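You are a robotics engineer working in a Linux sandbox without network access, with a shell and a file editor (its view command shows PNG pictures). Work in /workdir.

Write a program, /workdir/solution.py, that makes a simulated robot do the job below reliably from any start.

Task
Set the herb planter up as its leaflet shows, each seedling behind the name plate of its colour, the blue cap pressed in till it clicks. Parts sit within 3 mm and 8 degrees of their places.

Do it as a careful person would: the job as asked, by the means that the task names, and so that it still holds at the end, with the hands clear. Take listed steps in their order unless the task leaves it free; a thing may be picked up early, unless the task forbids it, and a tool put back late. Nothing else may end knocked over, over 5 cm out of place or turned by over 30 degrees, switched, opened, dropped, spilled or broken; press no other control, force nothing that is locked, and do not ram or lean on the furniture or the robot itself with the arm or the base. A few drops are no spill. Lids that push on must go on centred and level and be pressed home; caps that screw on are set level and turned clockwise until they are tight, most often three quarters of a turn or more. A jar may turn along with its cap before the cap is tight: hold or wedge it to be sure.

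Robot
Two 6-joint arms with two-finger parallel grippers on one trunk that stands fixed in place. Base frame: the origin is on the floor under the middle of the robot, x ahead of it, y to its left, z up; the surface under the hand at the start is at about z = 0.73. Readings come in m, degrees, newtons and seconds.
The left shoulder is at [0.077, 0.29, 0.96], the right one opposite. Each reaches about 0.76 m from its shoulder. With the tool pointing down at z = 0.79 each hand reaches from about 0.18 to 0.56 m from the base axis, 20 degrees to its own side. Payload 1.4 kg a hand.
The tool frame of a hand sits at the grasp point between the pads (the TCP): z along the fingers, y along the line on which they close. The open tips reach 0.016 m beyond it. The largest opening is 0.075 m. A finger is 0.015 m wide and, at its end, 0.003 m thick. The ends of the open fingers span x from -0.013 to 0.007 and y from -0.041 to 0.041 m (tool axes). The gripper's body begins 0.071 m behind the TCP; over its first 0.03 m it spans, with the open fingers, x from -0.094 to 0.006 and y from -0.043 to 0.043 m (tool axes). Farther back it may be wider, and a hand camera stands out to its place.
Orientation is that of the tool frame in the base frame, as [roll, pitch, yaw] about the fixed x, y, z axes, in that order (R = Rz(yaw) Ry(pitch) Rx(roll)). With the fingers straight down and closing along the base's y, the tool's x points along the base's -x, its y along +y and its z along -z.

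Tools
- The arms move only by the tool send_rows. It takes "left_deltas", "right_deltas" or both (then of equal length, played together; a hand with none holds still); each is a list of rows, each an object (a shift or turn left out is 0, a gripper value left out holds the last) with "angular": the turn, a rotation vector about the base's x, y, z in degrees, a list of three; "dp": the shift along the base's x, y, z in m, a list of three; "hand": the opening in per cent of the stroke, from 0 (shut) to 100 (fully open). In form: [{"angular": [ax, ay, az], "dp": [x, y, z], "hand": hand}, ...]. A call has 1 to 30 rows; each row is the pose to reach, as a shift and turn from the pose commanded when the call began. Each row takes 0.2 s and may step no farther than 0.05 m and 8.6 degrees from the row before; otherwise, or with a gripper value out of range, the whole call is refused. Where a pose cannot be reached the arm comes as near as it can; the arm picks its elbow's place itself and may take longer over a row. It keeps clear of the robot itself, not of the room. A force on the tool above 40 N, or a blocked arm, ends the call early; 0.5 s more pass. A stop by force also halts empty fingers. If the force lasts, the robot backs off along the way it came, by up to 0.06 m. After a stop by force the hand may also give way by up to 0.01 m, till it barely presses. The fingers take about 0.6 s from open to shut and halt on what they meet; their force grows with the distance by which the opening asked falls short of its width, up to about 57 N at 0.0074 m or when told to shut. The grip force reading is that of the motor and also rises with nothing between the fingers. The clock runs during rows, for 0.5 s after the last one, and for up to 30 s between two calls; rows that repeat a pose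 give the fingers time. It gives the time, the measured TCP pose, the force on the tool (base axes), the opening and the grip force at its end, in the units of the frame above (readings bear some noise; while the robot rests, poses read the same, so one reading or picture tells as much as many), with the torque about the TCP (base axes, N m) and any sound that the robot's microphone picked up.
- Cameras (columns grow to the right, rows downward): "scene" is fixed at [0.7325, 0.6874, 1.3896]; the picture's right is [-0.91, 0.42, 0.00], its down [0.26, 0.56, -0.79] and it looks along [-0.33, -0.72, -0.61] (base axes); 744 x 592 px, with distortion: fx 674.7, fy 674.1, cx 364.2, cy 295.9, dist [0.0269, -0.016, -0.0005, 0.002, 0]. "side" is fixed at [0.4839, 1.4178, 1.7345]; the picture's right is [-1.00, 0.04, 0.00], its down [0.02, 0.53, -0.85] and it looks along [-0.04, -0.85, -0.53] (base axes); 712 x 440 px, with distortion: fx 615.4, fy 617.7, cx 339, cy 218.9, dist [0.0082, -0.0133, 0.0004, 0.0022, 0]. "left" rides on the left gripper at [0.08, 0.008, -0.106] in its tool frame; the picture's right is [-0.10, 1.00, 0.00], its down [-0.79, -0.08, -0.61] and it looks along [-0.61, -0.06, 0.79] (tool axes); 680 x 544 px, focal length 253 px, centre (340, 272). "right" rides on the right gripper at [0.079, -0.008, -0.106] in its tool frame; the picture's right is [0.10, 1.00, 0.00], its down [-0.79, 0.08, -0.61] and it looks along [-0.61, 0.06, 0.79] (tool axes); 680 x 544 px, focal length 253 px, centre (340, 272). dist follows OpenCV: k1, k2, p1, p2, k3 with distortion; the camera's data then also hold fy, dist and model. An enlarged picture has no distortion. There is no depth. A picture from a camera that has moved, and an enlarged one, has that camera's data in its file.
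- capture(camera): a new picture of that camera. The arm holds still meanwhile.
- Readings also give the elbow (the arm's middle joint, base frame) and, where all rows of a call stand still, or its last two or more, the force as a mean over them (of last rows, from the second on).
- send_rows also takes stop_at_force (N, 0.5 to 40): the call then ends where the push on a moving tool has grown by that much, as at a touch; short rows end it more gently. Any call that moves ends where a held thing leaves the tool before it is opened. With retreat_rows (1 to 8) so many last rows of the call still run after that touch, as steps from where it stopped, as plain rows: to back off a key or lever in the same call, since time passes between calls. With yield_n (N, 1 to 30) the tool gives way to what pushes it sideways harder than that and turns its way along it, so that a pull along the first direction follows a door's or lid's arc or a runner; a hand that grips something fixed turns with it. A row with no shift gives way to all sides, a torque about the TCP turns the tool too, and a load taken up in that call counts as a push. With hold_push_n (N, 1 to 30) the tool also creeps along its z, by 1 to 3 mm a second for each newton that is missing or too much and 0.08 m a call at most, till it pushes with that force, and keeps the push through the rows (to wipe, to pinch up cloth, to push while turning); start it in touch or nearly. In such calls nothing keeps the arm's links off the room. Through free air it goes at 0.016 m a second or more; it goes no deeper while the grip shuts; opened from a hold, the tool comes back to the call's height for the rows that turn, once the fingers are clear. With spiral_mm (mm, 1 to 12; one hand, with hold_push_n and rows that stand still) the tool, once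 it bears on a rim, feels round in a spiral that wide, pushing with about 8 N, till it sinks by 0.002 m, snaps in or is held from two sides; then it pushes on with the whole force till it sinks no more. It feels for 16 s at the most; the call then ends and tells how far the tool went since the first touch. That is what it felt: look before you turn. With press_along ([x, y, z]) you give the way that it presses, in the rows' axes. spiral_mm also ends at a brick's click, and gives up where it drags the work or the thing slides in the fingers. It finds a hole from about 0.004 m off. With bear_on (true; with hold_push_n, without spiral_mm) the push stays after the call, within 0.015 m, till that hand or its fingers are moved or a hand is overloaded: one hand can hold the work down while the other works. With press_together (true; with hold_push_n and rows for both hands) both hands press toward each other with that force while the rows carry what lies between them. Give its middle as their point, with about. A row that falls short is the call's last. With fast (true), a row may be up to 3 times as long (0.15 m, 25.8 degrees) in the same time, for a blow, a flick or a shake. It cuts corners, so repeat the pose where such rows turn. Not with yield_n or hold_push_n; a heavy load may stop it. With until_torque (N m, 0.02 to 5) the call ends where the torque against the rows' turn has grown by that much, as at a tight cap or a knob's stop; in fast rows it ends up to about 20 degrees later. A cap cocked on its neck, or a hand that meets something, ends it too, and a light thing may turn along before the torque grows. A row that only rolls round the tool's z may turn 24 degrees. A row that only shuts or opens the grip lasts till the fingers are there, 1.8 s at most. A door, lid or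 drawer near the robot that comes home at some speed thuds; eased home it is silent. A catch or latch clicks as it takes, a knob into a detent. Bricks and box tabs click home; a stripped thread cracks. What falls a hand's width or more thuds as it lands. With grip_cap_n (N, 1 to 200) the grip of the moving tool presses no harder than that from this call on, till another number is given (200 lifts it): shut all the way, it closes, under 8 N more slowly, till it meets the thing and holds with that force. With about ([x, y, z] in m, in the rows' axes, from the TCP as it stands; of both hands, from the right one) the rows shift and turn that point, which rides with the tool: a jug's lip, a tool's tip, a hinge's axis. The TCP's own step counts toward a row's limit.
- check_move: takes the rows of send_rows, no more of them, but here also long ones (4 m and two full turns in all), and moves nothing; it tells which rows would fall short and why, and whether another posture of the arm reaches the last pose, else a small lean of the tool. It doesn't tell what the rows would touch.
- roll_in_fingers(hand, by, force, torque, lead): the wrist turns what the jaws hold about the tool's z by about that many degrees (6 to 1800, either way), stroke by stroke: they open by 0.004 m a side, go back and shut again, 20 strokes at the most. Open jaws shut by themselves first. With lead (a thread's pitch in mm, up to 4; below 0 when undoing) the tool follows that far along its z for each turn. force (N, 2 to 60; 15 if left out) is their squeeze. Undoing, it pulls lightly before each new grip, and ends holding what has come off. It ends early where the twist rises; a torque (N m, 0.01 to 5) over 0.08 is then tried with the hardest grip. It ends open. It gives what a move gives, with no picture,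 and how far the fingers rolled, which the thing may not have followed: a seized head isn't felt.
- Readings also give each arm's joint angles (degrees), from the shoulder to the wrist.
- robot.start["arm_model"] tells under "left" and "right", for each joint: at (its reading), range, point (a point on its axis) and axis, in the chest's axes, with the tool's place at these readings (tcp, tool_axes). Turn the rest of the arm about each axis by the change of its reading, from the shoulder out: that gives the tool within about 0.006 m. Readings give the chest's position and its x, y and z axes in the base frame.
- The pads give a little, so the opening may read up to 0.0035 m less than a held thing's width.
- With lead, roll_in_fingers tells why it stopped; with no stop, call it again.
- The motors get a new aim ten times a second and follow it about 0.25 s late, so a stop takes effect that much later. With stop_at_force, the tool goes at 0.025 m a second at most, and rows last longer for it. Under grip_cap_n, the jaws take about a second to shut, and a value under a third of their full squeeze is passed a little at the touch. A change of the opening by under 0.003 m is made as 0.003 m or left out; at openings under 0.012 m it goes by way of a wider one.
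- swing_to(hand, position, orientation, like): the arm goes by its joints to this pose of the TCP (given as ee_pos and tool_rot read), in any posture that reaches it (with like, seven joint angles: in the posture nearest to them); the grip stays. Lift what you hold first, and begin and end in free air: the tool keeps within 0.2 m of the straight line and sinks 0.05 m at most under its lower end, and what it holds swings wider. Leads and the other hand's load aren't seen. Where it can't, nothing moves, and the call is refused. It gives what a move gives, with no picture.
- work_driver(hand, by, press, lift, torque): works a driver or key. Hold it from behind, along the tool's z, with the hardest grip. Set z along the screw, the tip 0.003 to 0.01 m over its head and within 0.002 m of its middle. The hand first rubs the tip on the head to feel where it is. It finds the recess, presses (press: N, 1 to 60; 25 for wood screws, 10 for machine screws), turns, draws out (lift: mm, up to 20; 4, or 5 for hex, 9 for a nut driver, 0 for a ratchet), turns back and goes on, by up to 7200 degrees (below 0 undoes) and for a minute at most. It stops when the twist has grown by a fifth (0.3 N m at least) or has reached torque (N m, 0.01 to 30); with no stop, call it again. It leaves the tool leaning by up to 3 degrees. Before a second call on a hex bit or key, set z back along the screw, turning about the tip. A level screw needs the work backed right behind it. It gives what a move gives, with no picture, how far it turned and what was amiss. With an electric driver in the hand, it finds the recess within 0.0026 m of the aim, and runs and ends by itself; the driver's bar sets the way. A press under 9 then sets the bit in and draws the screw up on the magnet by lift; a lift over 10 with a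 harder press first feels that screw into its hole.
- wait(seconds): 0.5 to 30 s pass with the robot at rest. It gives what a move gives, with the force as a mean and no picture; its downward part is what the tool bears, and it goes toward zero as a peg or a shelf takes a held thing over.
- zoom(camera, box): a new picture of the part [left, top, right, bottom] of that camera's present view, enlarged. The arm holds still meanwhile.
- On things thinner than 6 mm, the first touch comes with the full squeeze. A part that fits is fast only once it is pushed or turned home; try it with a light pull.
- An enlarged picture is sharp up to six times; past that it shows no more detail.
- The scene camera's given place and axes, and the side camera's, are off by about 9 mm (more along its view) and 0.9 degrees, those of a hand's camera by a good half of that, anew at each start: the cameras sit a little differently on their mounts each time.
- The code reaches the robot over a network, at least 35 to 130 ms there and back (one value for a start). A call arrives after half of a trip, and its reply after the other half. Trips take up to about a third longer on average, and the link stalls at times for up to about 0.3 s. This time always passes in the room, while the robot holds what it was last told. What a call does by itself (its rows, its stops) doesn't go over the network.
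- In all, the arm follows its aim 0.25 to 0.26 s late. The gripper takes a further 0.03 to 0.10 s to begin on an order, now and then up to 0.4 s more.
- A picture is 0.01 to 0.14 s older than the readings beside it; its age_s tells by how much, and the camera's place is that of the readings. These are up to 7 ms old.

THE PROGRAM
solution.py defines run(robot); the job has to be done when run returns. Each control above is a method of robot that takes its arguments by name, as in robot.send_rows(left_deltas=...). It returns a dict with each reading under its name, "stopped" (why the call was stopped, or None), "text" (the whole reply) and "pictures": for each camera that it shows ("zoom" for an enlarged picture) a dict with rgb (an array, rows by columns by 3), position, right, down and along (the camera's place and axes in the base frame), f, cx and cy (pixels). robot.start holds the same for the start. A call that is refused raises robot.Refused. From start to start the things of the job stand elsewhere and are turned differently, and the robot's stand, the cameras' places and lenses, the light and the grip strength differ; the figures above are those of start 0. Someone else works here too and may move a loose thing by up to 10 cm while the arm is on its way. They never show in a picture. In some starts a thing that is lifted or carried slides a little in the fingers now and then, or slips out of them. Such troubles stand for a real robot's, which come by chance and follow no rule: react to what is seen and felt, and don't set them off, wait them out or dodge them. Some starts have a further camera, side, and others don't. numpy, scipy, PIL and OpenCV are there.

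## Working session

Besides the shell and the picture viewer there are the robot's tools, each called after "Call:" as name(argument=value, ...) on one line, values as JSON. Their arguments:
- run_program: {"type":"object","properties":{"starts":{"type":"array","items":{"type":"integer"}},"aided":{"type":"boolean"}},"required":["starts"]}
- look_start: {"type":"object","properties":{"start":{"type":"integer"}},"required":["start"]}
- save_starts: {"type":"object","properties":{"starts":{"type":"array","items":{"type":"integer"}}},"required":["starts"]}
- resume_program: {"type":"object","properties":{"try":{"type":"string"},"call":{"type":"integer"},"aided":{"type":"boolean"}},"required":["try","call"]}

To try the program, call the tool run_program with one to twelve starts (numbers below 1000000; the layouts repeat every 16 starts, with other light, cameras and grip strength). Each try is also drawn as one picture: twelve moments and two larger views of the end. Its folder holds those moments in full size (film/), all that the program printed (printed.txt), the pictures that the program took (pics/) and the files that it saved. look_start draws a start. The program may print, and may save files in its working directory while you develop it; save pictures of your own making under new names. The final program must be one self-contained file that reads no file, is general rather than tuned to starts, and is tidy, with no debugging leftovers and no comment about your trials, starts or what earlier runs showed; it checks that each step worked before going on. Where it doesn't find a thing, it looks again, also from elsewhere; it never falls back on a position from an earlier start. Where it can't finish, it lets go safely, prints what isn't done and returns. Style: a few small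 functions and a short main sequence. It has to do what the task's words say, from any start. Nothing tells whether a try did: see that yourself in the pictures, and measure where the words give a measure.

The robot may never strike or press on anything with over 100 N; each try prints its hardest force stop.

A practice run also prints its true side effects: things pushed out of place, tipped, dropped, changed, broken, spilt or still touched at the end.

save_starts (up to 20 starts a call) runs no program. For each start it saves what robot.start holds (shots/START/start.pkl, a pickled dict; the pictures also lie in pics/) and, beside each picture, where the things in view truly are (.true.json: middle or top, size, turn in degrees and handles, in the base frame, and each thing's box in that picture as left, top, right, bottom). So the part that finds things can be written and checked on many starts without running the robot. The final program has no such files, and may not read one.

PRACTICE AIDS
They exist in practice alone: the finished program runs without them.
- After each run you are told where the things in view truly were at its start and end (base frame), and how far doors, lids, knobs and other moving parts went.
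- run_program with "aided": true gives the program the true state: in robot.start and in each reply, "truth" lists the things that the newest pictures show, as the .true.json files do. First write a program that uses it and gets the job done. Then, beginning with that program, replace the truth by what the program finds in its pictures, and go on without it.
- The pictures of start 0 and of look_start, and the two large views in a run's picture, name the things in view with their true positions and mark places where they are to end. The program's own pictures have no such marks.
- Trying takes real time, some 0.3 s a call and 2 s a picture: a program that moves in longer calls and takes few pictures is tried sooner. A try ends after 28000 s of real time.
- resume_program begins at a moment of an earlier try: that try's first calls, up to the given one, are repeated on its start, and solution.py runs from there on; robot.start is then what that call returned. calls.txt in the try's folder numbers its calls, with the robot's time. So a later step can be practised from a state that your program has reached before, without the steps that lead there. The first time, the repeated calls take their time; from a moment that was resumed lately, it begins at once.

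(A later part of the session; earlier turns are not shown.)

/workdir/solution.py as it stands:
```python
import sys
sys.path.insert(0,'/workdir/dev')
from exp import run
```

View /workdir/runs/034_start149/x1.jpg

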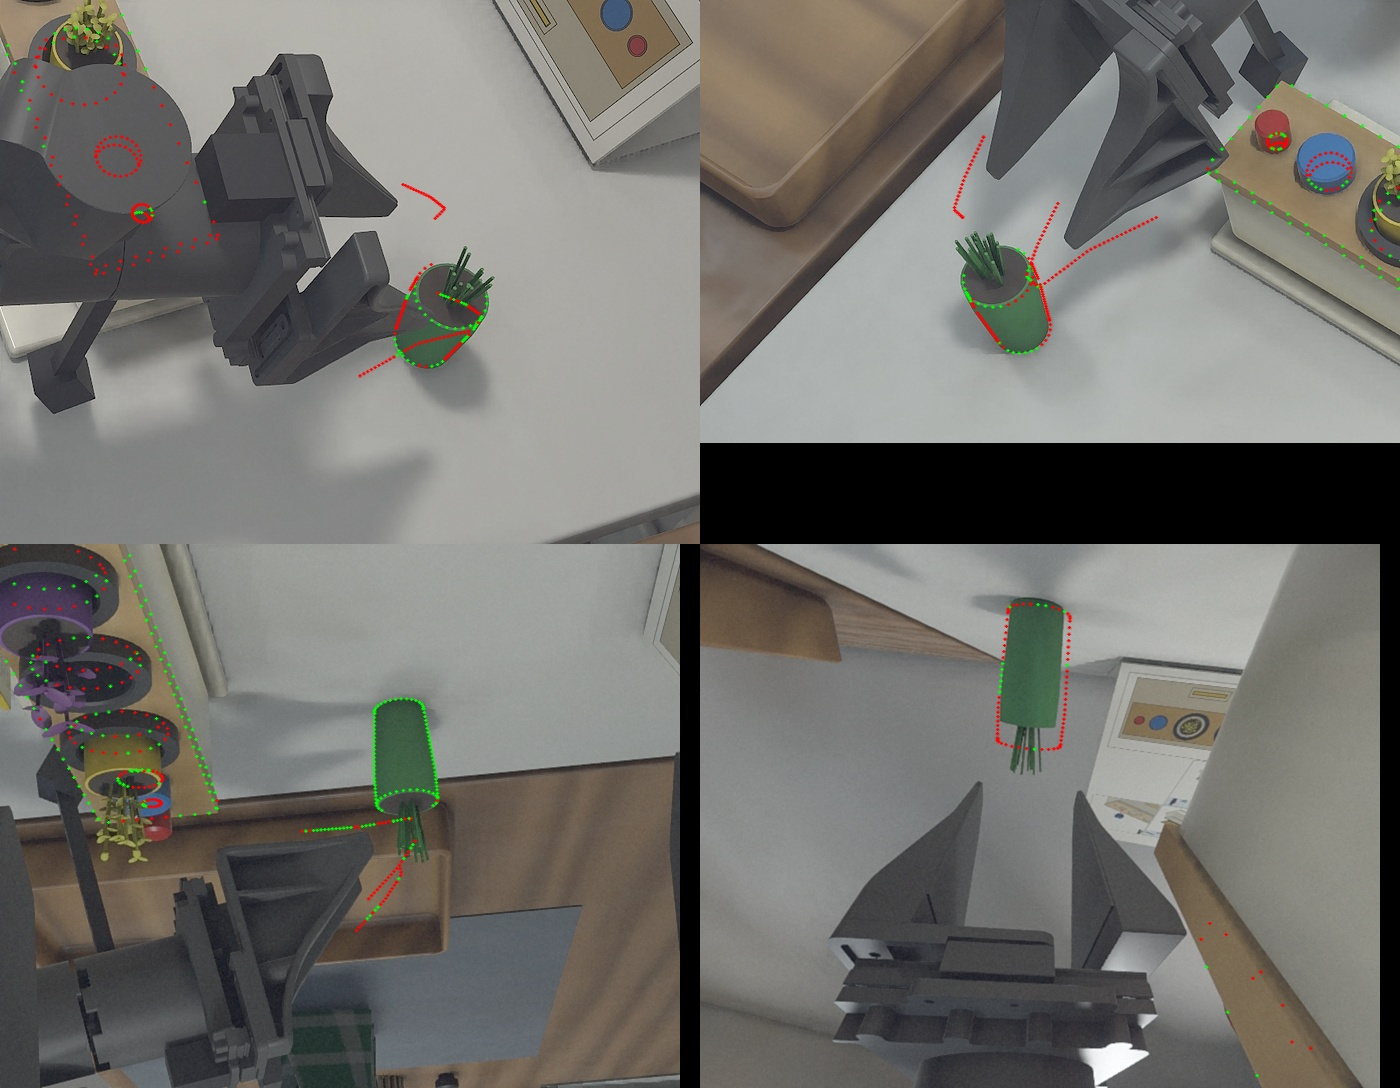

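```bash
cd /workdir; ls runs/034_start149/film; python3 -c "
import cv2,glob,numpy as np
P=sorted(glob.glob('runs/034_start149/film/*.png')); a=cv2.imread(P[-1]); print(P[-1],a.shape); cv2.imwrite('tmp/v.jpg',(255*(a/255.)**.6).astype(np.uint8))"; grep -h -A3 "depth [0-9]* \[.* \(59[0-9]\|60[0-9]\)\.[0-9] " runs/03*/log.txt | grep "pick\|depth" | cut -c1-150 | head -20;  grep -h -A4 "\] cup 2 " runs/028_start141/log.txt | grep "pick\|width" | cut -c1-150
```

```text
00_0s.png
01_43s.png
02_70s.png
03_94s.png
04_118s.png
05_148s.png
06_198s.png
07_245s.png
08_303s.png
09_377s.png
10_470s.png
11_580s.png
runs/034_start149/film/11_580s.png (400, 640, 3)
[70 650s] chives seedling right final width 32 depth 5 [ 22.4 590.8 -42.1 123.3  -0.6  -1.6] [ 38.7 462.1  -3.8 123.3  -2.1  -2.4]
[71 656s] pick 2 0.99 [ 2.6 -1.  53.   0.5 -0.6  0.2] [-0.6 -1.6 -2.6  0.4 -1.7  0.3]
[45 461s] cup 2 left final width 51.40 depth 1 [-16.7 599.6 -67.8 114.    2.    0.1] [-38.1 390.  -32.5 114.3  -6.6  -3.7]
[46 465s] pick 2 0.95 [-0.4  2.7 49.9  0.1  0.5  1.4] [-0.3 -0.7 -0.1  0.2 -2.3 -0.2]
[72 753s] dipstick right final width 16 depth 5 [ 16.9 349.3 -34.3 119.1   2.9   3.3] [ 22.3 601.5 -22.4 123.8  28.3  19.2]
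[73 758s] pick 2 0.96 [-1.9  0.7 53.6  0.4  0.3 -0.3] [ 0.9 -3.5  3.  -1.2  1.9 -0.7]
[57 605s] cup 2 left final width 51.40 depth 0 [-16.7 598.9 -65.9 113.9   1.9   0. ] [-44.4 405.2 -31.1 117.8 -28.7 -14.9]
[58 610s] pick 2 0.98 [ 0.8  3.2 55.6  0.1  0.4 -0.8] [ 0.1 -1.   0.2  0.  -0.4  0.7]
[69 725s] chives seedling right final width 32 depth 6 [ 16.6 593.3 -60.1 116.5  -5.7  -0.7] [ 37.9 444.2 -21.  116.5  -2.7   0.8]
[70 730s] pick 2 1.03 [-1.6 -4.9 48.   0.6 -0.8  0.4] [ 0.6 -4.1 -2.9 -1.8  1.4 -1. ]
[71 735s] pick 2 1.05 [ 0.4 -0.1  4.8 -0.1 -0.  -0.2] [ 0.6 -3.4 -1.4 -1.6  1.4 -1.1]
[74 782s] chives seedling right final width 26 depth 6 [  8.8 609.3 -71.1 106.2 -26.5  -8.5] [ 26.7 398.4 -32.3 105.   -3.1  -3.1]
[75 788s] pick 2 1.02 [-21.   -9.6  53.6  -0.5  -0.4  -1.1] [  1.  -22.9   5.1  -3.5   1.7   2.4]
[89 1088s] cup 3 left final width 51.40 depth 0 [-19.4 593.9 -62.  111.7  18.7  14.2] [-46.3 412.7 -27.  117.  -38.  -14.7]
[90 1095s] pick 2 0.97 [-4.5 -1.8 50.   0.5  1.  -2. ] [ 1.5  5.9 -8.4  5.1  2.4 -4.9]
[91 1104s] pick 2 0.91 [ 1.4 -0.4  0.4 -0.2 -0.6 -0.3] [ 1.5  4.8 -8.7  4.6  2.6 -5.1]
[50 595s] cup 2 left final width 51.40 [-19.2 545.5 -34.5 124.7  -5.7   2.3] [-43.6 427.6   0.1 128.4 -24.2 -14. ]
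[51 600s] pick 2 0.97 [ 1.6 -7.4 52.9  0.4 -0.4 -1.7] [ 1.5 10.8 -7.3  4.4  2.1 -4.5]
[52 604s] pick 2 0.95 [-2.6  0.8 -2.4  0.1  0.7  0.3] [ 1.5 10.3 -7.8  4.2  2.1 -4.5]
[53 608s] pick 2 0.97 [-0.2 -0.  -0.5  0.1 -0.1 -0.1] [ 1.5 10.4 -7.9  4.2  2.2 -4.5]
```

View /workdir/tmp/v.jpg

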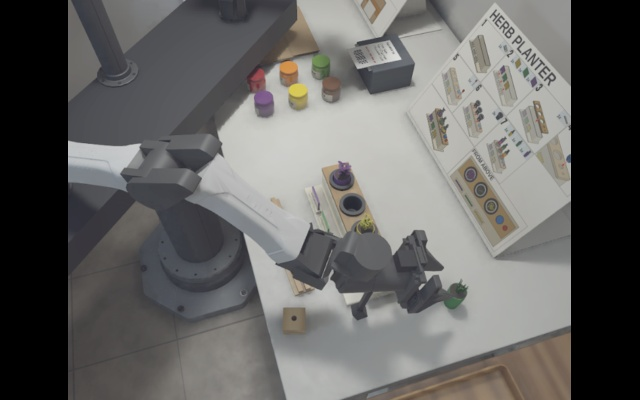

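```bash
cd /workdir; ls; ls dev; wc -l dev/*.py; cat dev/head.txt; cat tmp/build.py; cat dev/exp.py
```

```text
dev
pics
runs
shots
solution.py
start0
tmp
__pycache__
base.py
dbg.py
devlog.py
exp.py
exp_main.py
geo.py
head.txt
lab.py
p1_shapes.py
p2_fit.py
p3_reach.py
p4_arm.py
p5_find.py
p6_job.py
vis.py
   33 dev/base.py
   23 dev/dbg.py
   47 dev/devlog.py
   12 dev/exp.py
   12 dev/exp_main.py
   83 dev/geo.py
   15 dev/lab.py
  248 dev/p1_shapes.py
  312 dev/p2_fit.py
  166 dev/p3_reach.py
  238 dev/p4_arm.py
  160 dev/p5_find.py
  333 dev/p6_job.py
   98 dev/vis.py
 1780 total
"""Sets up the herb planter in the leaflet's order: name plates, lid, cap, dipstick, cups and seedlings.

The parts are found by fitting their shapes to the cameras' pictures. The same fits tell where the hands
truly are, so each part is picked and placed by sight, eased into its seat by touch and looked at again.
"""
import re,sys
out=[]
for f in 'p1_shapes p2_fit p3_reach p4_arm p5_find p6_job'.split():
    L=[l for l in open(f'/workdir/dev/{f}.py').read().split('\n') if not l.rstrip().endswith('#dbg') and not re.match(r'from p\d_',l)]
    out.append('\n'.join(L).strip('\n'))
head=open('/workdir/dev/head.txt').read()
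open(sys.argv[1] if len(sys.argv)>1 else '/workdir/solution.py','w').write(head+'\n\n\n'.join(out)+'\n')
import p6_job,devlog,os,re,traceback
def run(robot):
    try:
        if os.path.exists('/workdir/dev/limit.txt'):
            keep=eval(open('/workdir/dev/limit.txt').read())
            p6_job.LEAFLET[:]=[s for k,s in enumerate(p6_job.LEAFLET) if k in keep]
        if os.path.exists('/workdir/dev/resume.txt'):
            path=open('/workdir/dev/resume.txt').read().strip(); r=devlog.Counting(robot,int(re.findall(r'cp(\d+)',path)[0]))
            p6_job.main(devlog.restore(path,r))
        else: p6_job.run(devlog.Counting(robot))
    except Exception:
        devlog.log(traceback.format_exc()); raise
```

```bash
cd /workdir; cat dev/p5_find.py
```

```text
from p4_arm import *
# ---------------------------------------------------------------- finding things on the table

HERBS = {"basil": "purple", "chives": "green", "thyme": "yellow"}
LEAFLET = [[f"{herb} plate" for herb in HERBS], ["lid"], ["cap"], ["dipstick"], ["cup 1", "cup 2", "cup 3"],
           [f"{herb} seedling" for herb in HERBS]]
# For each kind of part: how deep it goes into its seat and its play there.
DEPTH = {PLATE: 10, LID: 7.2, CAP: 6.7, STICK: 52, CUP: 35.8, POT: 40}
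PLAY = {PLATE: .6, LID: 1, CAP: .3, STICK: .7, CUP: 2, POT: 2.3}
SETTLED = np.array([1, 1, .5, .5, .5, 1])  # the slack of a part that has been seen in its seat
MIDDLE = np.array([470, 0, 750.])


class Thing(Body):
    """A thing of the kit. A part has a holder that it goes on, and its seat's mouth there."""

    def __init__(self, name, shape, colour, holder=None, mouth=None):
        super().__init__(None, shape, name=name, colour=colour)
        self.holder, self.seat, self.troubles = holder, holder and raised(pose(mouth), -DEPTH[shape]), 0

    @property
    def home(self):
        return self.holder.world @ self.seat


def new_kit():
    """The things by name, in the order in which they are looked for."""
    trough = Thing("trough", TROUGH, "cream")
    lid = Thing("lid", LID, "wood", trough, (0, 0, RIM_Z))
    cups = [Thing(f"cup {k + 1}", CUP, "black", lid, (x, 0, LID_Z[1])) for k, x in enumerate(CUP_X)]
    things = [trough, lid, Thing("rack", RACK, "wood"), Thing("cap", CAP, "blue", lid, (CAP_X, 0, LID_Z[1])),
              Thing("dipstick", STICK, "red", lid, (STICK_X, 0, LID_Z[1])), Thing("dipstick block", STAND, "wood"), *cups,
              *[Thing(f"{herb} seedling", POT, HERBS[herb], cup, (0, 0, CUP.top)) for herb, cup in zip(HERBS, cups)],
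              *[Thing(f"{herb} plate", PLATE, HERBS[herb], trough, (x, SLOT_Y, SLOT_Z)) for herb, x in zip(HERBS, CUP_X)]]
    return {thing.name: thing for thing in things}


def table_slack(shape, shift=2):
    return shift * np.array([1, 1, 0, 0, 0, 0 if isinstance(shape, Lathe) else 70 / norm(shape.hi[:2] + 40)])


def seat_slack(shape):
    return np.array([1.5, .6, 3, 3, 7, 1] if shape is PLATE else [PLAY[shape]] * 2 + [3, 3, 3, 1])


def places(body, kit, known):
    """Where such a thing can stand: rough poses, each with the shifts to try from it and their step."""
    rack, stick = kit["rack"], kit["dipstick"]
    if body.shape is PLATE:
        return [(raised(rack.world, 6), grid(range(-90, 91, 4), [0], [0]) @ rack.world[:3, :3].T, 4)] * (rack in known)
    if body.shape is STAND:
        return [(pose((*stick.world[:2, 3], TABLE), turn(0, 0, spin)), np.zeros((1, 3)), 4)
                for spin in range(0, 90, 10)] * (stick in known)
    spins, step = {TROUGH: (360, 9), LID: (360, 9), RACK: (180, 9)}.get(body.shape, (1, 4.5))
    shifts = grid(*[np.arange(-90, 90, step)] * 2, [0])
    middles = list(grid(range(220, 761, 180), range(-360, 361, 180), [TABLE + 6 * (body.shape is STICK)]))
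    middles += [body.home[:3, 3]] if body.shape is LID and body.T is not None and body.holder in known else []
    return [(pose(middle, turn(0, 0, spin)), shifts, step) for middle in middles for spin in range(0, spins, 8)]


def scan(views, body, places, known):
    """The likeliest poses of the thing, from a coarse look at every place."""
    found = []
    for body.T, shifts, step in places:
        scores = []
        for view in views:
            back = inv(view.camera.world)
            Q, kinds = marks(view, body, None, 60)
            level = int(np.clip(np.log2(step * view.f / norm(put(back, body.T[:3, 3]))) - .5, 0, 4))
            evidence = view.evidence((Q + (shifts @ back[:3, :3].T)[:, None]).astype(np.float32), kinds, level)
            scores.append(np.sqrt(evidence[:, kinds < 8].mean(1) * (evidence[:, kinds >= 8].mean(1) + .02)))
        score = np.mean(scores, 0)
        found += [(score[k], pose(shifts[k]) @ body.T) for k in np.argsort(-score)[:3000 // len(places)]]
    picked = []
    for _, T in sorted(found, key=lambda entry: -entry[0]):
        if len(picked) < 8 and all(norm(T[:3, 3] - U[:3, 3]) > 25 or T[:3, 0] @ U[:3, 0] < .9 for U in picked):
            picked += [] if taken(Body(T, body.shape), known) else [T]
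    return picked


def rate(views, body, others):
    """The thing's certainty when each camera may give a little."""
    pairs = [(view, body) for view in views]
    with keeping(pairs):
        fit(pairs, others, (3, 2))
        return certainty(views, body, others)


def taken(body, known):
    """Whether the middle of the thing lies within a known one."""
    middle = put(body.world, (body.shape.lo + body.shape.hi) / 2)
    return any(box_dist(put(inv(b.world), middle), b.shape.lo, b.shape.hi) < 4 for b in known if b.shape is not STICK)


def in_seat(views, part, known):
    """Whether the part shows at its seat. It is then left there, in the pose that fits best."""
    part.T, part.parent, part.slack = part.seat, part.holder, seat_slack(part.shape)
    refind(views, part, part, part.slack, known)
    part.slack = np.minimum(part.slack, SETTLED)
    log("seat", part.name, rate(views, part, known))  #dbg
    return rate(views, part, known) > .8


def find(views, body, kit, known):
    """Look for a thing at its seat and all over the table, and add it to the known ones if it is there."""
    if body.T is not None and body.holder in known and in_seat(views, body, known):
        return known.append(body)
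    best, body.parent = (.84 if body.shape is POT else .7, None), None  # jars can look much like pots
    tried = []  #dbg
    for body.T in scan(views, body, places(body, kit, known), known):
        body.slack = table_slack(body.shape, 6)
        search([(view, body) for view in views], body, known)
        sure = rate(views, body, known)
        tried.append(f"{sure:.2f}@{body.T[0, 3]:.0f},{body.T[1, 3]:.0f}")  #dbg
        if sure > best[0] and not taken(body, known):
            best = sure, body.T
        if best[0] > .9:
            break
    log("find", body.name, len(views), best[0], *tried)  #dbg
    if best[1] is not None:
        body.T, body.slack = best[1], table_slack(body.shape)
        known.append(body)


def adjust(views, known, anchors, shift=None):
    """Fit the cameras and all known things together. With a shift, things may move that far on the table."""
    slacks = {body: body.slack for body in known}
    for body in known:
        body.slack = table_slack(body.shape, shift) if shift else body.slack
    fit([(view, b) for view in views for b in known if not b.held], known, (4, 3, 3, 2, 2), anchors=anchors)
    for body, slack in slacks.items():
        body.slack = slack


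def take_stock(sights, kit, known):
    """Bring the known things up to date from one new view of each eye."""
    first, anchors, views = not known, {eye.mover: eye.mover.T for eye, _ in sights}, []
    for eye, view in sights:
        if not known or eye.doubt <= 2 or eye.register(view, 1 + first):
            views.append(view)
            adjust(views, known, anchors, 40 * first)
        for body in kit.values():
            if first and len(known) < 7 and body not in known:
                find(views, body, kit, known)
                adjust(views, known, anchors, 40)
    for body in [b for b in kit.values() if not b.held]:
        if body in known and not any(b.name and b not in known for b in body.chain()):
            if certainty(views, body, known) < .7:
                refind(views, body, body, 2 * body.slack, known)
            if not certainty(views, body, known) < .6:
                continue
        if body in known:
            log("lost", body.name, certainty(views, body, known))  #dbg
            known.remove(body)
        find(views, body, kit, known)
    adjust(views, known, anchors, 10 * first)
    for eye, view in sights:
        if view in views and known:
            eye.trust()
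    snap(eye, views)  #dbg
```

```bash
cd /workdir; cat dev/p6_job.py
```

```text
from p5_find import *
# ---------------------------------------------------------------- picking and placing

DOWN = [0, 0, -1]
SQUEEZE = {PLATE: 60, LID: 60, CAP: 60, STICK: 45, CUP: 15, POT: 15}  # newtons
# How far a part that sits in its seat may seem to be off: sideways, in height and in degrees.
SEATED = {PLATE: (2.5, 2.5, 5), LID: (2.5, 2, 1.5), CAP: (2.5, 2.2, 6), STICK: (3, 3, 7), CUP: (3.5, 3.5, 7), POT: (4.5, 4.5, 7)}


def facing(T, part, hint):
    """Of the poses that the part's symmetry makes equal to T, the one nearest to the hint."""
    R = T[:3, :3].T @ hint[:3, :3]
    spin = np.degrees(np.arctan2(R[1, 0] - R[0, 1], R[0, 0] + R[1, 1]))
    return T @ pose(R=turn(0, 0, {LID: 0, PLATE: 180 * round(spin / 180)}.get(part.shape, spin)))


def misfit(part, T):
    """The shift and turn of the part from the pose T."""
    return untwist(inv(facing(T, part, part.world)) @ part.world)


def confirm(views, body, things, trouble):
    if not np.nanmax([0] + [agreement([view], body, things) for view in views]) > .55:
        raise Trouble(f"the {body.name} {trouble}")


def grasp(arm, part, grip, G, bodies):
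    """Take hold of the part with the tool at the pose G in its frame."""
    planned = part.world
    arm.travel(raised(planned @ G, 45), bodies, opening=grip.opening)
    for attempt in range(4):
        views = arm.look(part, (part.world @ G)[:3, 3])
        off = difference(part.world @ G, arm.hand.T)[0]
        log("pick", len(views), showing(views, part, arm.things), np.r_[difference(part.world @ G, arm.hand.T)], arm.offset)  #dbg
        if attempt == 0:
            confirm(views, part, arm.things, "is not where it was")
        if norm(misfit(part, planned)[:3]) > 12:
            raise Trouble(f"the {part.name} has been moved")
        if attempt == 3 or norm(off) < 2.5 or attempt and off[2] > 9:
            break
        arm.settle(part.world @ G)
    if norm(off) < 7:
        arm.fingers(0, grip_cap_n=grip.squeeze or SQUEEZE[part.shape])
    if not -5 < arm.gap - grip.width < 4 or arm.gap < 1.5:
        arm.shunned.append(part.world @ G)
        raise Trouble(f"the fingers missed the {part.name}")
    part.attach(Body(np.eye(4), parent=arm.hand, slack=(.2, 2, .2, 2, .3, 2)))
    part.slack, arm.held, arm.held_gap, arm.source = np.zeros(6), part, arm.gap, planned
    view = arm.view(arm.hand.T[:3, 3], 160)
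    fit([(view, part)], arm.things, (12, 7, 4, 3, 2), [part.parent])
    log("held", arm.gap, agreement([view], part, arm.things), untwist(part.parent.T))  #dbg
    part.parent.slack = PINCH


def holding(arm, T):
    """The tool pose that puts the held part at the pose T."""
    return facing(T, arm.held, arm.meant) @ inv(arm.held.world) @ arm.hand.T


def hover(arm, target, holder, bodies, within):
    """Bring the held part to the pose that target() gives, by sight."""
    arm.travel(holding(arm, raised(target(), 15)), bodies)
    for attempt in range(5):
        views = arm.look(holder, target()[:3, 3], helped=True)
        off = untwist(inv(target()) @ arm.held.world)
        log("hover", off, holder and agreement(views, holder, arm.things), np.array([100 * agreement([v], arm.held, arm.things) for v in views]).round(), untwist(arm.held.parent.T))  #dbg
        confirm(views, arm.held, arm.things, "sits askew in the fingers")
        if holder:
            confirm(views, holder, arm.things, "is not where it was")
        if attempt == 4 or norm(off[:2] / within) < 1 + attempt / 4 and abs(off[2]) < 4:
            break
        arm.settle(holding(arm, target()))


def press(arm, force, rows=6, **options):
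    """Push the held part down with this force. Returns whether something was heard to click."""
    reply = arm.send([arm.hand.T] * rows, hold_push_n=force, press_along=DOWN, **options)
    log("press", force, options, misfit(arm.held, arm.goal()) if arm.held else "", reply[arm.name + "_wrist_force"], brief(reply))  #dbg
    return any(line.startswith("heard") and ("snap" in line or "click" in line) for line in reply["text"].splitlines())


def leaning(end, inset, height, tilt):
    """A plate's pose in its seat's frame, with its corner at this end lowest, so far from its place and so high."""
    corner = pose((end * PLATE.hi[0], 0, 0))
    return corner @ pose((-end * inset, 0, height), turn(0, end * tilt, 0)) @ inv(corner)


def slot_in(arm, goal, holder, bodies):
    """A plate goes in by one corner, is moved against that end of its slot and is then let down the rest of the way."""
    def corner(end):
        return put(inv(goal()) @ facing(arm.held.world, arm.held, goal()), np.array([end * PLATE.hi[0], 0, 0]))

    def tool(end, *way, across=0):
        return holding(arm, goal() @ pose((0, across, 0)) @ leaning(end, *way))

    others = [b for b in bodies if b is not arm.held]
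    end = (1, -1)[pose_costs(np.array([tool(end, 3.5, 6, 8) for end in (1, -1)]), arm, arm.gap, others).argmin()]
    hover(arm, lambda: goal() @ leaning(end, 3.5, 13.5, 8), holder, bodies, np.array([2, .6]))
    arm.move(raised(arm.hand.T, 4.5 - corner(end)[2]), 4)
    log("slid down", end, corner(end) * (end, 1, 1))  #dbg
    if corner(end)[2] > 7.5:
        sway = np.interp(range(16), (0, 3, 10, 14), (0, -5, 5, 0)) * np.sign(corner(end)[1])
        arm.send([pose(way * goal()[:3, 1]) @ arm.hand.T for way in sway])
        log("slid sway", corner(end) * (end, 1, 1))  #dbg
    if corner(end)[2] > 7.5:
        return False
    across = corner(end)[1]
    for _ in range(3):
        if end * corner(end)[0] < PLATE.hi[0] + 1:
            arm.move(tool(end, -2.5, 5, 8, across=across), 2.5)
            log("slid on", corner(end) * (end, 1, 1), corner(-end) * (end, 1, 1))  #dbg
    for _ in range(4):
        if corner(-end)[2] > 7:
            arm.move(tool(end, -3, -1, 6.5, across=across), 2.5)
            log("slid in", corner(end) * (end, 1, 1), corner(-end) * (end, 1, 1))  #dbg
    return corner(-end)[2] < 7.5


def feel_in(arm, goal, holder, bodies):
    """A part with little play is let down lightly; if it stays on the rim, it feels round for its seat.

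    The cap is then pressed until it clicks.
    """
    depth = DEPTH[arm.held.shape]
    hover(arm, lambda: raised(goal(), depth + 4), holder, bodies, .8)
    clicked = press(arm, 4, 8)
    if not clicked and misfit(arm.held, goal())[2] > depth - 4:
        clicked = press(arm, 6, spiral_mm=4)
    if misfit(arm.held, goal())[2] > depth - 3:
        return False
    return arm.held.shape is not CAP or clicked or any(press(arm, force) for force in (14, 22, 30))


def lower(arm, goal):
    """Let the held part down onto its place, or until the fingers are about to touch what is there."""
    T, fingers = holding(arm, goal()), Hand(arm.gap + 12).fingers
    near = [b for b in arm.things if b is not arm.held]
    heights = np.arange(0, 20.)
    room = clearances(puts(np.array([raised(T, dz) for dz in heights]), fingers), near).min(1)
    T = raised(T, heights[np.argmax(room > 2)])
    for _ in range(3):
        shift, spin = difference(T, arm.hand.T)
        if abs(shift[2]) > 2.5 or norm(spin) > 4:
            arm.move(T, 8)
    log("lower", heights[np.argmax(room > 2)], np.r_[difference(T, arm.hand.T)])  #dbg
    return arm.hand.T[2, 3] < T[2, 3] + 8


def let_go(arm, T, holder):
    """Open the fingers and draw the hand up. The part is then taken to lie at the pose T on the holder."""
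    part, arm.held = arm.held, None
    arm.fingers(arm.gap + 12)
    part.T, part.parent, part.slack = T, None, table_slack(part.shape)
    part.attach(holder)
    arm.move(raised(arm.hand.T, 45))


def put_back(arm, bodies):
    """Set the held part down where it was taken from."""
    arm.meant = arm.source
    hover(arm, lambda: raised(arm.source, 14), None, bodies, 1)
    press(arm, 3, 12)
    let_go(arm, arm.source, None)


def place(arm, T, holder, bodies, final):
    """Put the held part at the pose T, in its seat on the holder or at a rest."""
    part, seat, arm.meant = arm.held, inv(holder.world) @ T if holder else T, T
    goal = (lambda: holder.world @ seat) if holder else (lambda: seat)
    arm.goal = goal  #dbg
    if final and PLAY[part.shape] < 2:
        way_in = slot_in if part.shape is PLATE else feel_in
        if not any(way_in(arm, goal, holder, bodies) for _ in range(3)):
            raise Trouble(f"the {part.name} does not go in")
    else:
        hover(arm, lambda: raised(goal(), DEPTH[part.shape] + 5 if final else 12), holder, bodies, 1.5 if final else 4)
    if not lower(arm, goal):
        raise Trouble(f"the {part.name} is caught on something")
    let_go(arm, goal(), holder)
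    part.slack = seat_slack(part.shape) if final else part.slack
    views = arm.look(part, part.world[:3, 3], helped=True)
    log("placed", np.array([100 * agreement([v], part, arm.things) for v in views]).round(), misfit(part, goal()))  #dbg
    confirm(views, part, arm.things, "is not where it was put")
    part.slack = np.minimum(part.slack, SETTLED) if final else part.slack


# ---------------------------------------------------------------- the job

CHEST = Body(np.eye(4), Block((0, -420, 806), (168, 420, 854)))
TRUNK = Body(np.eye(4), Block((0, -420, 700), (144, 420, 854)))
# Where the left hand waits and looks from, as x, y, z, heading and lean; the right one does so opposite.
LOOKOUTS = [(335, 320, 1030, -45, 36), (470, 270, 1010, -70, 30), (290, 190, 1000, -15, 30)]


class Job:
    def __init__(self, robot):
        self.kit = new_kit()
        self.steps = [[self.kit[name] for name in step] for step in LEAFLET]
        self.things, self.walls, self.troubled = [], [CHEST, TRUNK], True
        self.arms = [Arm(robot, side, self.things) for side in ("left", "right")]
        self.eyes = [Eye(robot, name, self.things) for name in ("scene", "side") if name in robot.start["pictures"]] + self.arms
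        for eye in self.eyes:
            eye.hiders = [CHEST] + [arm.hand for arm in self.arms]
        for arm in self.arms:
            arm.helpers = [eye for eye in self.eyes if eye is not arm]
            arm.calibrate()

    def bodies(self, arm=None):
        return self.things + self.walls + [other.hand for other in self.arms if arm and other is not arm]

    def park(self, arm, lookout=LOOKOUTS[0]):
        x, y, z, heading, lean = np.array(lookout) * (1, np.sign(arm.shoulder[1]), 1, np.sign(arm.shoulder[1]), 1)
        T = pose((x, y, z), turn(0, 0, heading) @ turn(0, 180 - lean, 0))
        if norm(difference(T, arm.hand.T)[0]) > 40:
            arm.travel(T, self.bodies(arm))

    def survey(self):
        """Look over the whole table, from further places while a thing is missing."""
        for lookout, span in zip(LOOKOUTS, (850, 1100, 1400)):
            for arm in self.arms:
                self.park(arm, lookout)
            take_stock([(eye, eye.view(MIDDLE, span)) for eye in self.eyes], self.kit, self.things)
            if len(self.things) == len(self.kit):
                break
        if self.kit["trough"] in self.things and len(self.walls) == 2:
            self.walls.append(self.leaflet())

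    def leaflet(self):
        """A wall that keeps the hands off the leaflet, which leans back behind all parts."""
        T = self.kit["trough"].world
        back = max(put(inv(T) @ b.world, grid(*zip(b.shape.lo, b.shape.hi)))[:, 1].max() for b in self.things)
        return Body(T @ pose((0, max(back + 15, 200), 0), turn(-35, 0, 0)), Block((-300, 0, 0), (300, 20, 400)))

    def seated(self, part):
        if part not in self.things or part.holder not in self.things or part.held:
            return False
        off = misfit(part, part.home)
        return all(np.less((norm(off[:2]), abs(off[2]), norm(off[3:])), SEATED[part.shape]))

    def rests(self, part):
        """Free poses where the part may be put down for a new grip, each with what it then lies on."""
        trough, found = self.kit["trough"], []
        if part.shape is LID:
            return [(trough.world @ pose((0, 0, RIM_Z - DEPTH[LID]), turn(0, 0, side * spin)), trough)
                    for side in (1, -1) for spin in (40, 65, 90, 115, 140)]
        hull = cv2.convexHull(np.float32([b.world[:2, 3] for b in self.things]))
        spots = np.array([p for p in grid(range(230, 760, 20), range(-350, 351, 20), [TABLE])
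                          if cv2.pointPolygonTest(hull, tuple(p[:2]), True) > -10 and distance(p, self.arms) < 620])
        others = [b for b in self.things if b is not part]
        room = clearances(spots[:, None] + grid([0], [0], (10, 40)), others, 90)[:, 1:].min(1)
        for k in np.argsort(-room) if part.shape not in (PLATE, STICK) else ():
            if room[k] > 48 and all(norm(T[:3, 3] - spots[k]) > 70 for T, _ in found):
                found.append((pose(spots[k]), None))
        return found[:8]

    def take_up(self, part):
        """Pick the part up for the move to its seat, or to a rest from where it can be taken there."""
        goal, rests = facing(part.home, part, part.world), self.rests(part)
        move = next_move(part, goal, [T for T, _ in rests], self.arms, self.bodies())
        if not move:
            raise Trouble(f"the {part.name} is out of reach")
        arm, grip, G, stop, G_end = move
        log(part.name, arm.name, "final" if stop is goal else "rest", "width", grip.width, "depth", grip.depth, arm.stance(part.world @ G), arm.stance(stop @ G_end))  #dbg
        on = part.holder if stop is goal else next(b for T, b in rests if T is stop)
        self.plan = arm, (inv(on.world) if on else np.eye(4)) @ stop @ G_end @ inv(G), on, stop is goal
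        self.park(self.arms[arm is self.arms[0]])
        grasp(arm, part, grip, G, self.bodies(arm))
        arm.move(raised(arm.hand.T, 45))

    def carry(self, part):
        """Move the part to its seat, or a stage nearer to it."""
        for body in (part, part.holder):
            if body not in self.things:
                raise Trouble(f"the {body.name} is not to be seen")
        if not part.held:
            self.take_up(part)
        arm, T, on, final = self.plan
        place(arm, on.world @ T if on else T, on, self.bodies(arm), final)

    def recover(self):
        """Get the hands clear and look at everything anew."""
        for arm in self.arms:
            if not arm.held and arm.gap < 70:
                arm.fingers(arm.gap + 12)
            if arm.hand.T[2, 3] < TABLE + 150:
                arm.move(raised(arm.hand.T, 40))
        self.survey()

    def turn_of(self, part):
        """Within a step, a held part comes first, then those that gave least trouble, and of these the nearest."""
        return not part.held, part.troubles // 2, distance(part.world[:3, 3], self.arms) if part in self.things else np.inf

    def complete(self, step):
        """Seat the parts of one step, looking again where something goes wrong. Returns whether all are seated."""
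        part = step[0]
        for _ in range(7 + 3 * len(step)):
            try:
                if self.troubled:
                    self.recover()
                self.troubled = False
                if all(map(self.seated, step)):
                    break
                part = min((part for part in step if not self.seated(part)), key=self.turn_of)
                checkpoint(self, part.name)  #dbg
                self.carry(part)
            except Trouble as trouble:
                log("TROUBLE", trouble)  #dbg
                print(f"Looking again, as {trouble}.")
                self.troubled, part.troubles = True, part.troubles + 1
        return all(map(self.seated, step))

    def finish(self):
        """Put back what a hand still holds, get the hands clear and tell how things stand."""
        try:
            for arm in self.arms:
                if arm.held:
                    put_back(arm, self.bodies(arm))
            self.survey()
        except Trouble as trouble:
            print(f"No last look, as {trouble}.")
        log("end", *[f"{part.name} {misfit(part, part.home)}" for step in self.steps for part in step if part in self.things and part.holder in self.things])  #dbg
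        undone = [part.name for step in self.steps for part in step if not self.seated(part)]
        print("Not seen in place: " + ", ".join(undone) + "." if undone else "The planter is set up.")


def run(robot):
    job = Job(robot)
    main(job)  #dbg
def main(job):  #dbg
    for step in job.steps:
        if not job.complete(step):
            break
    job.finish()
```

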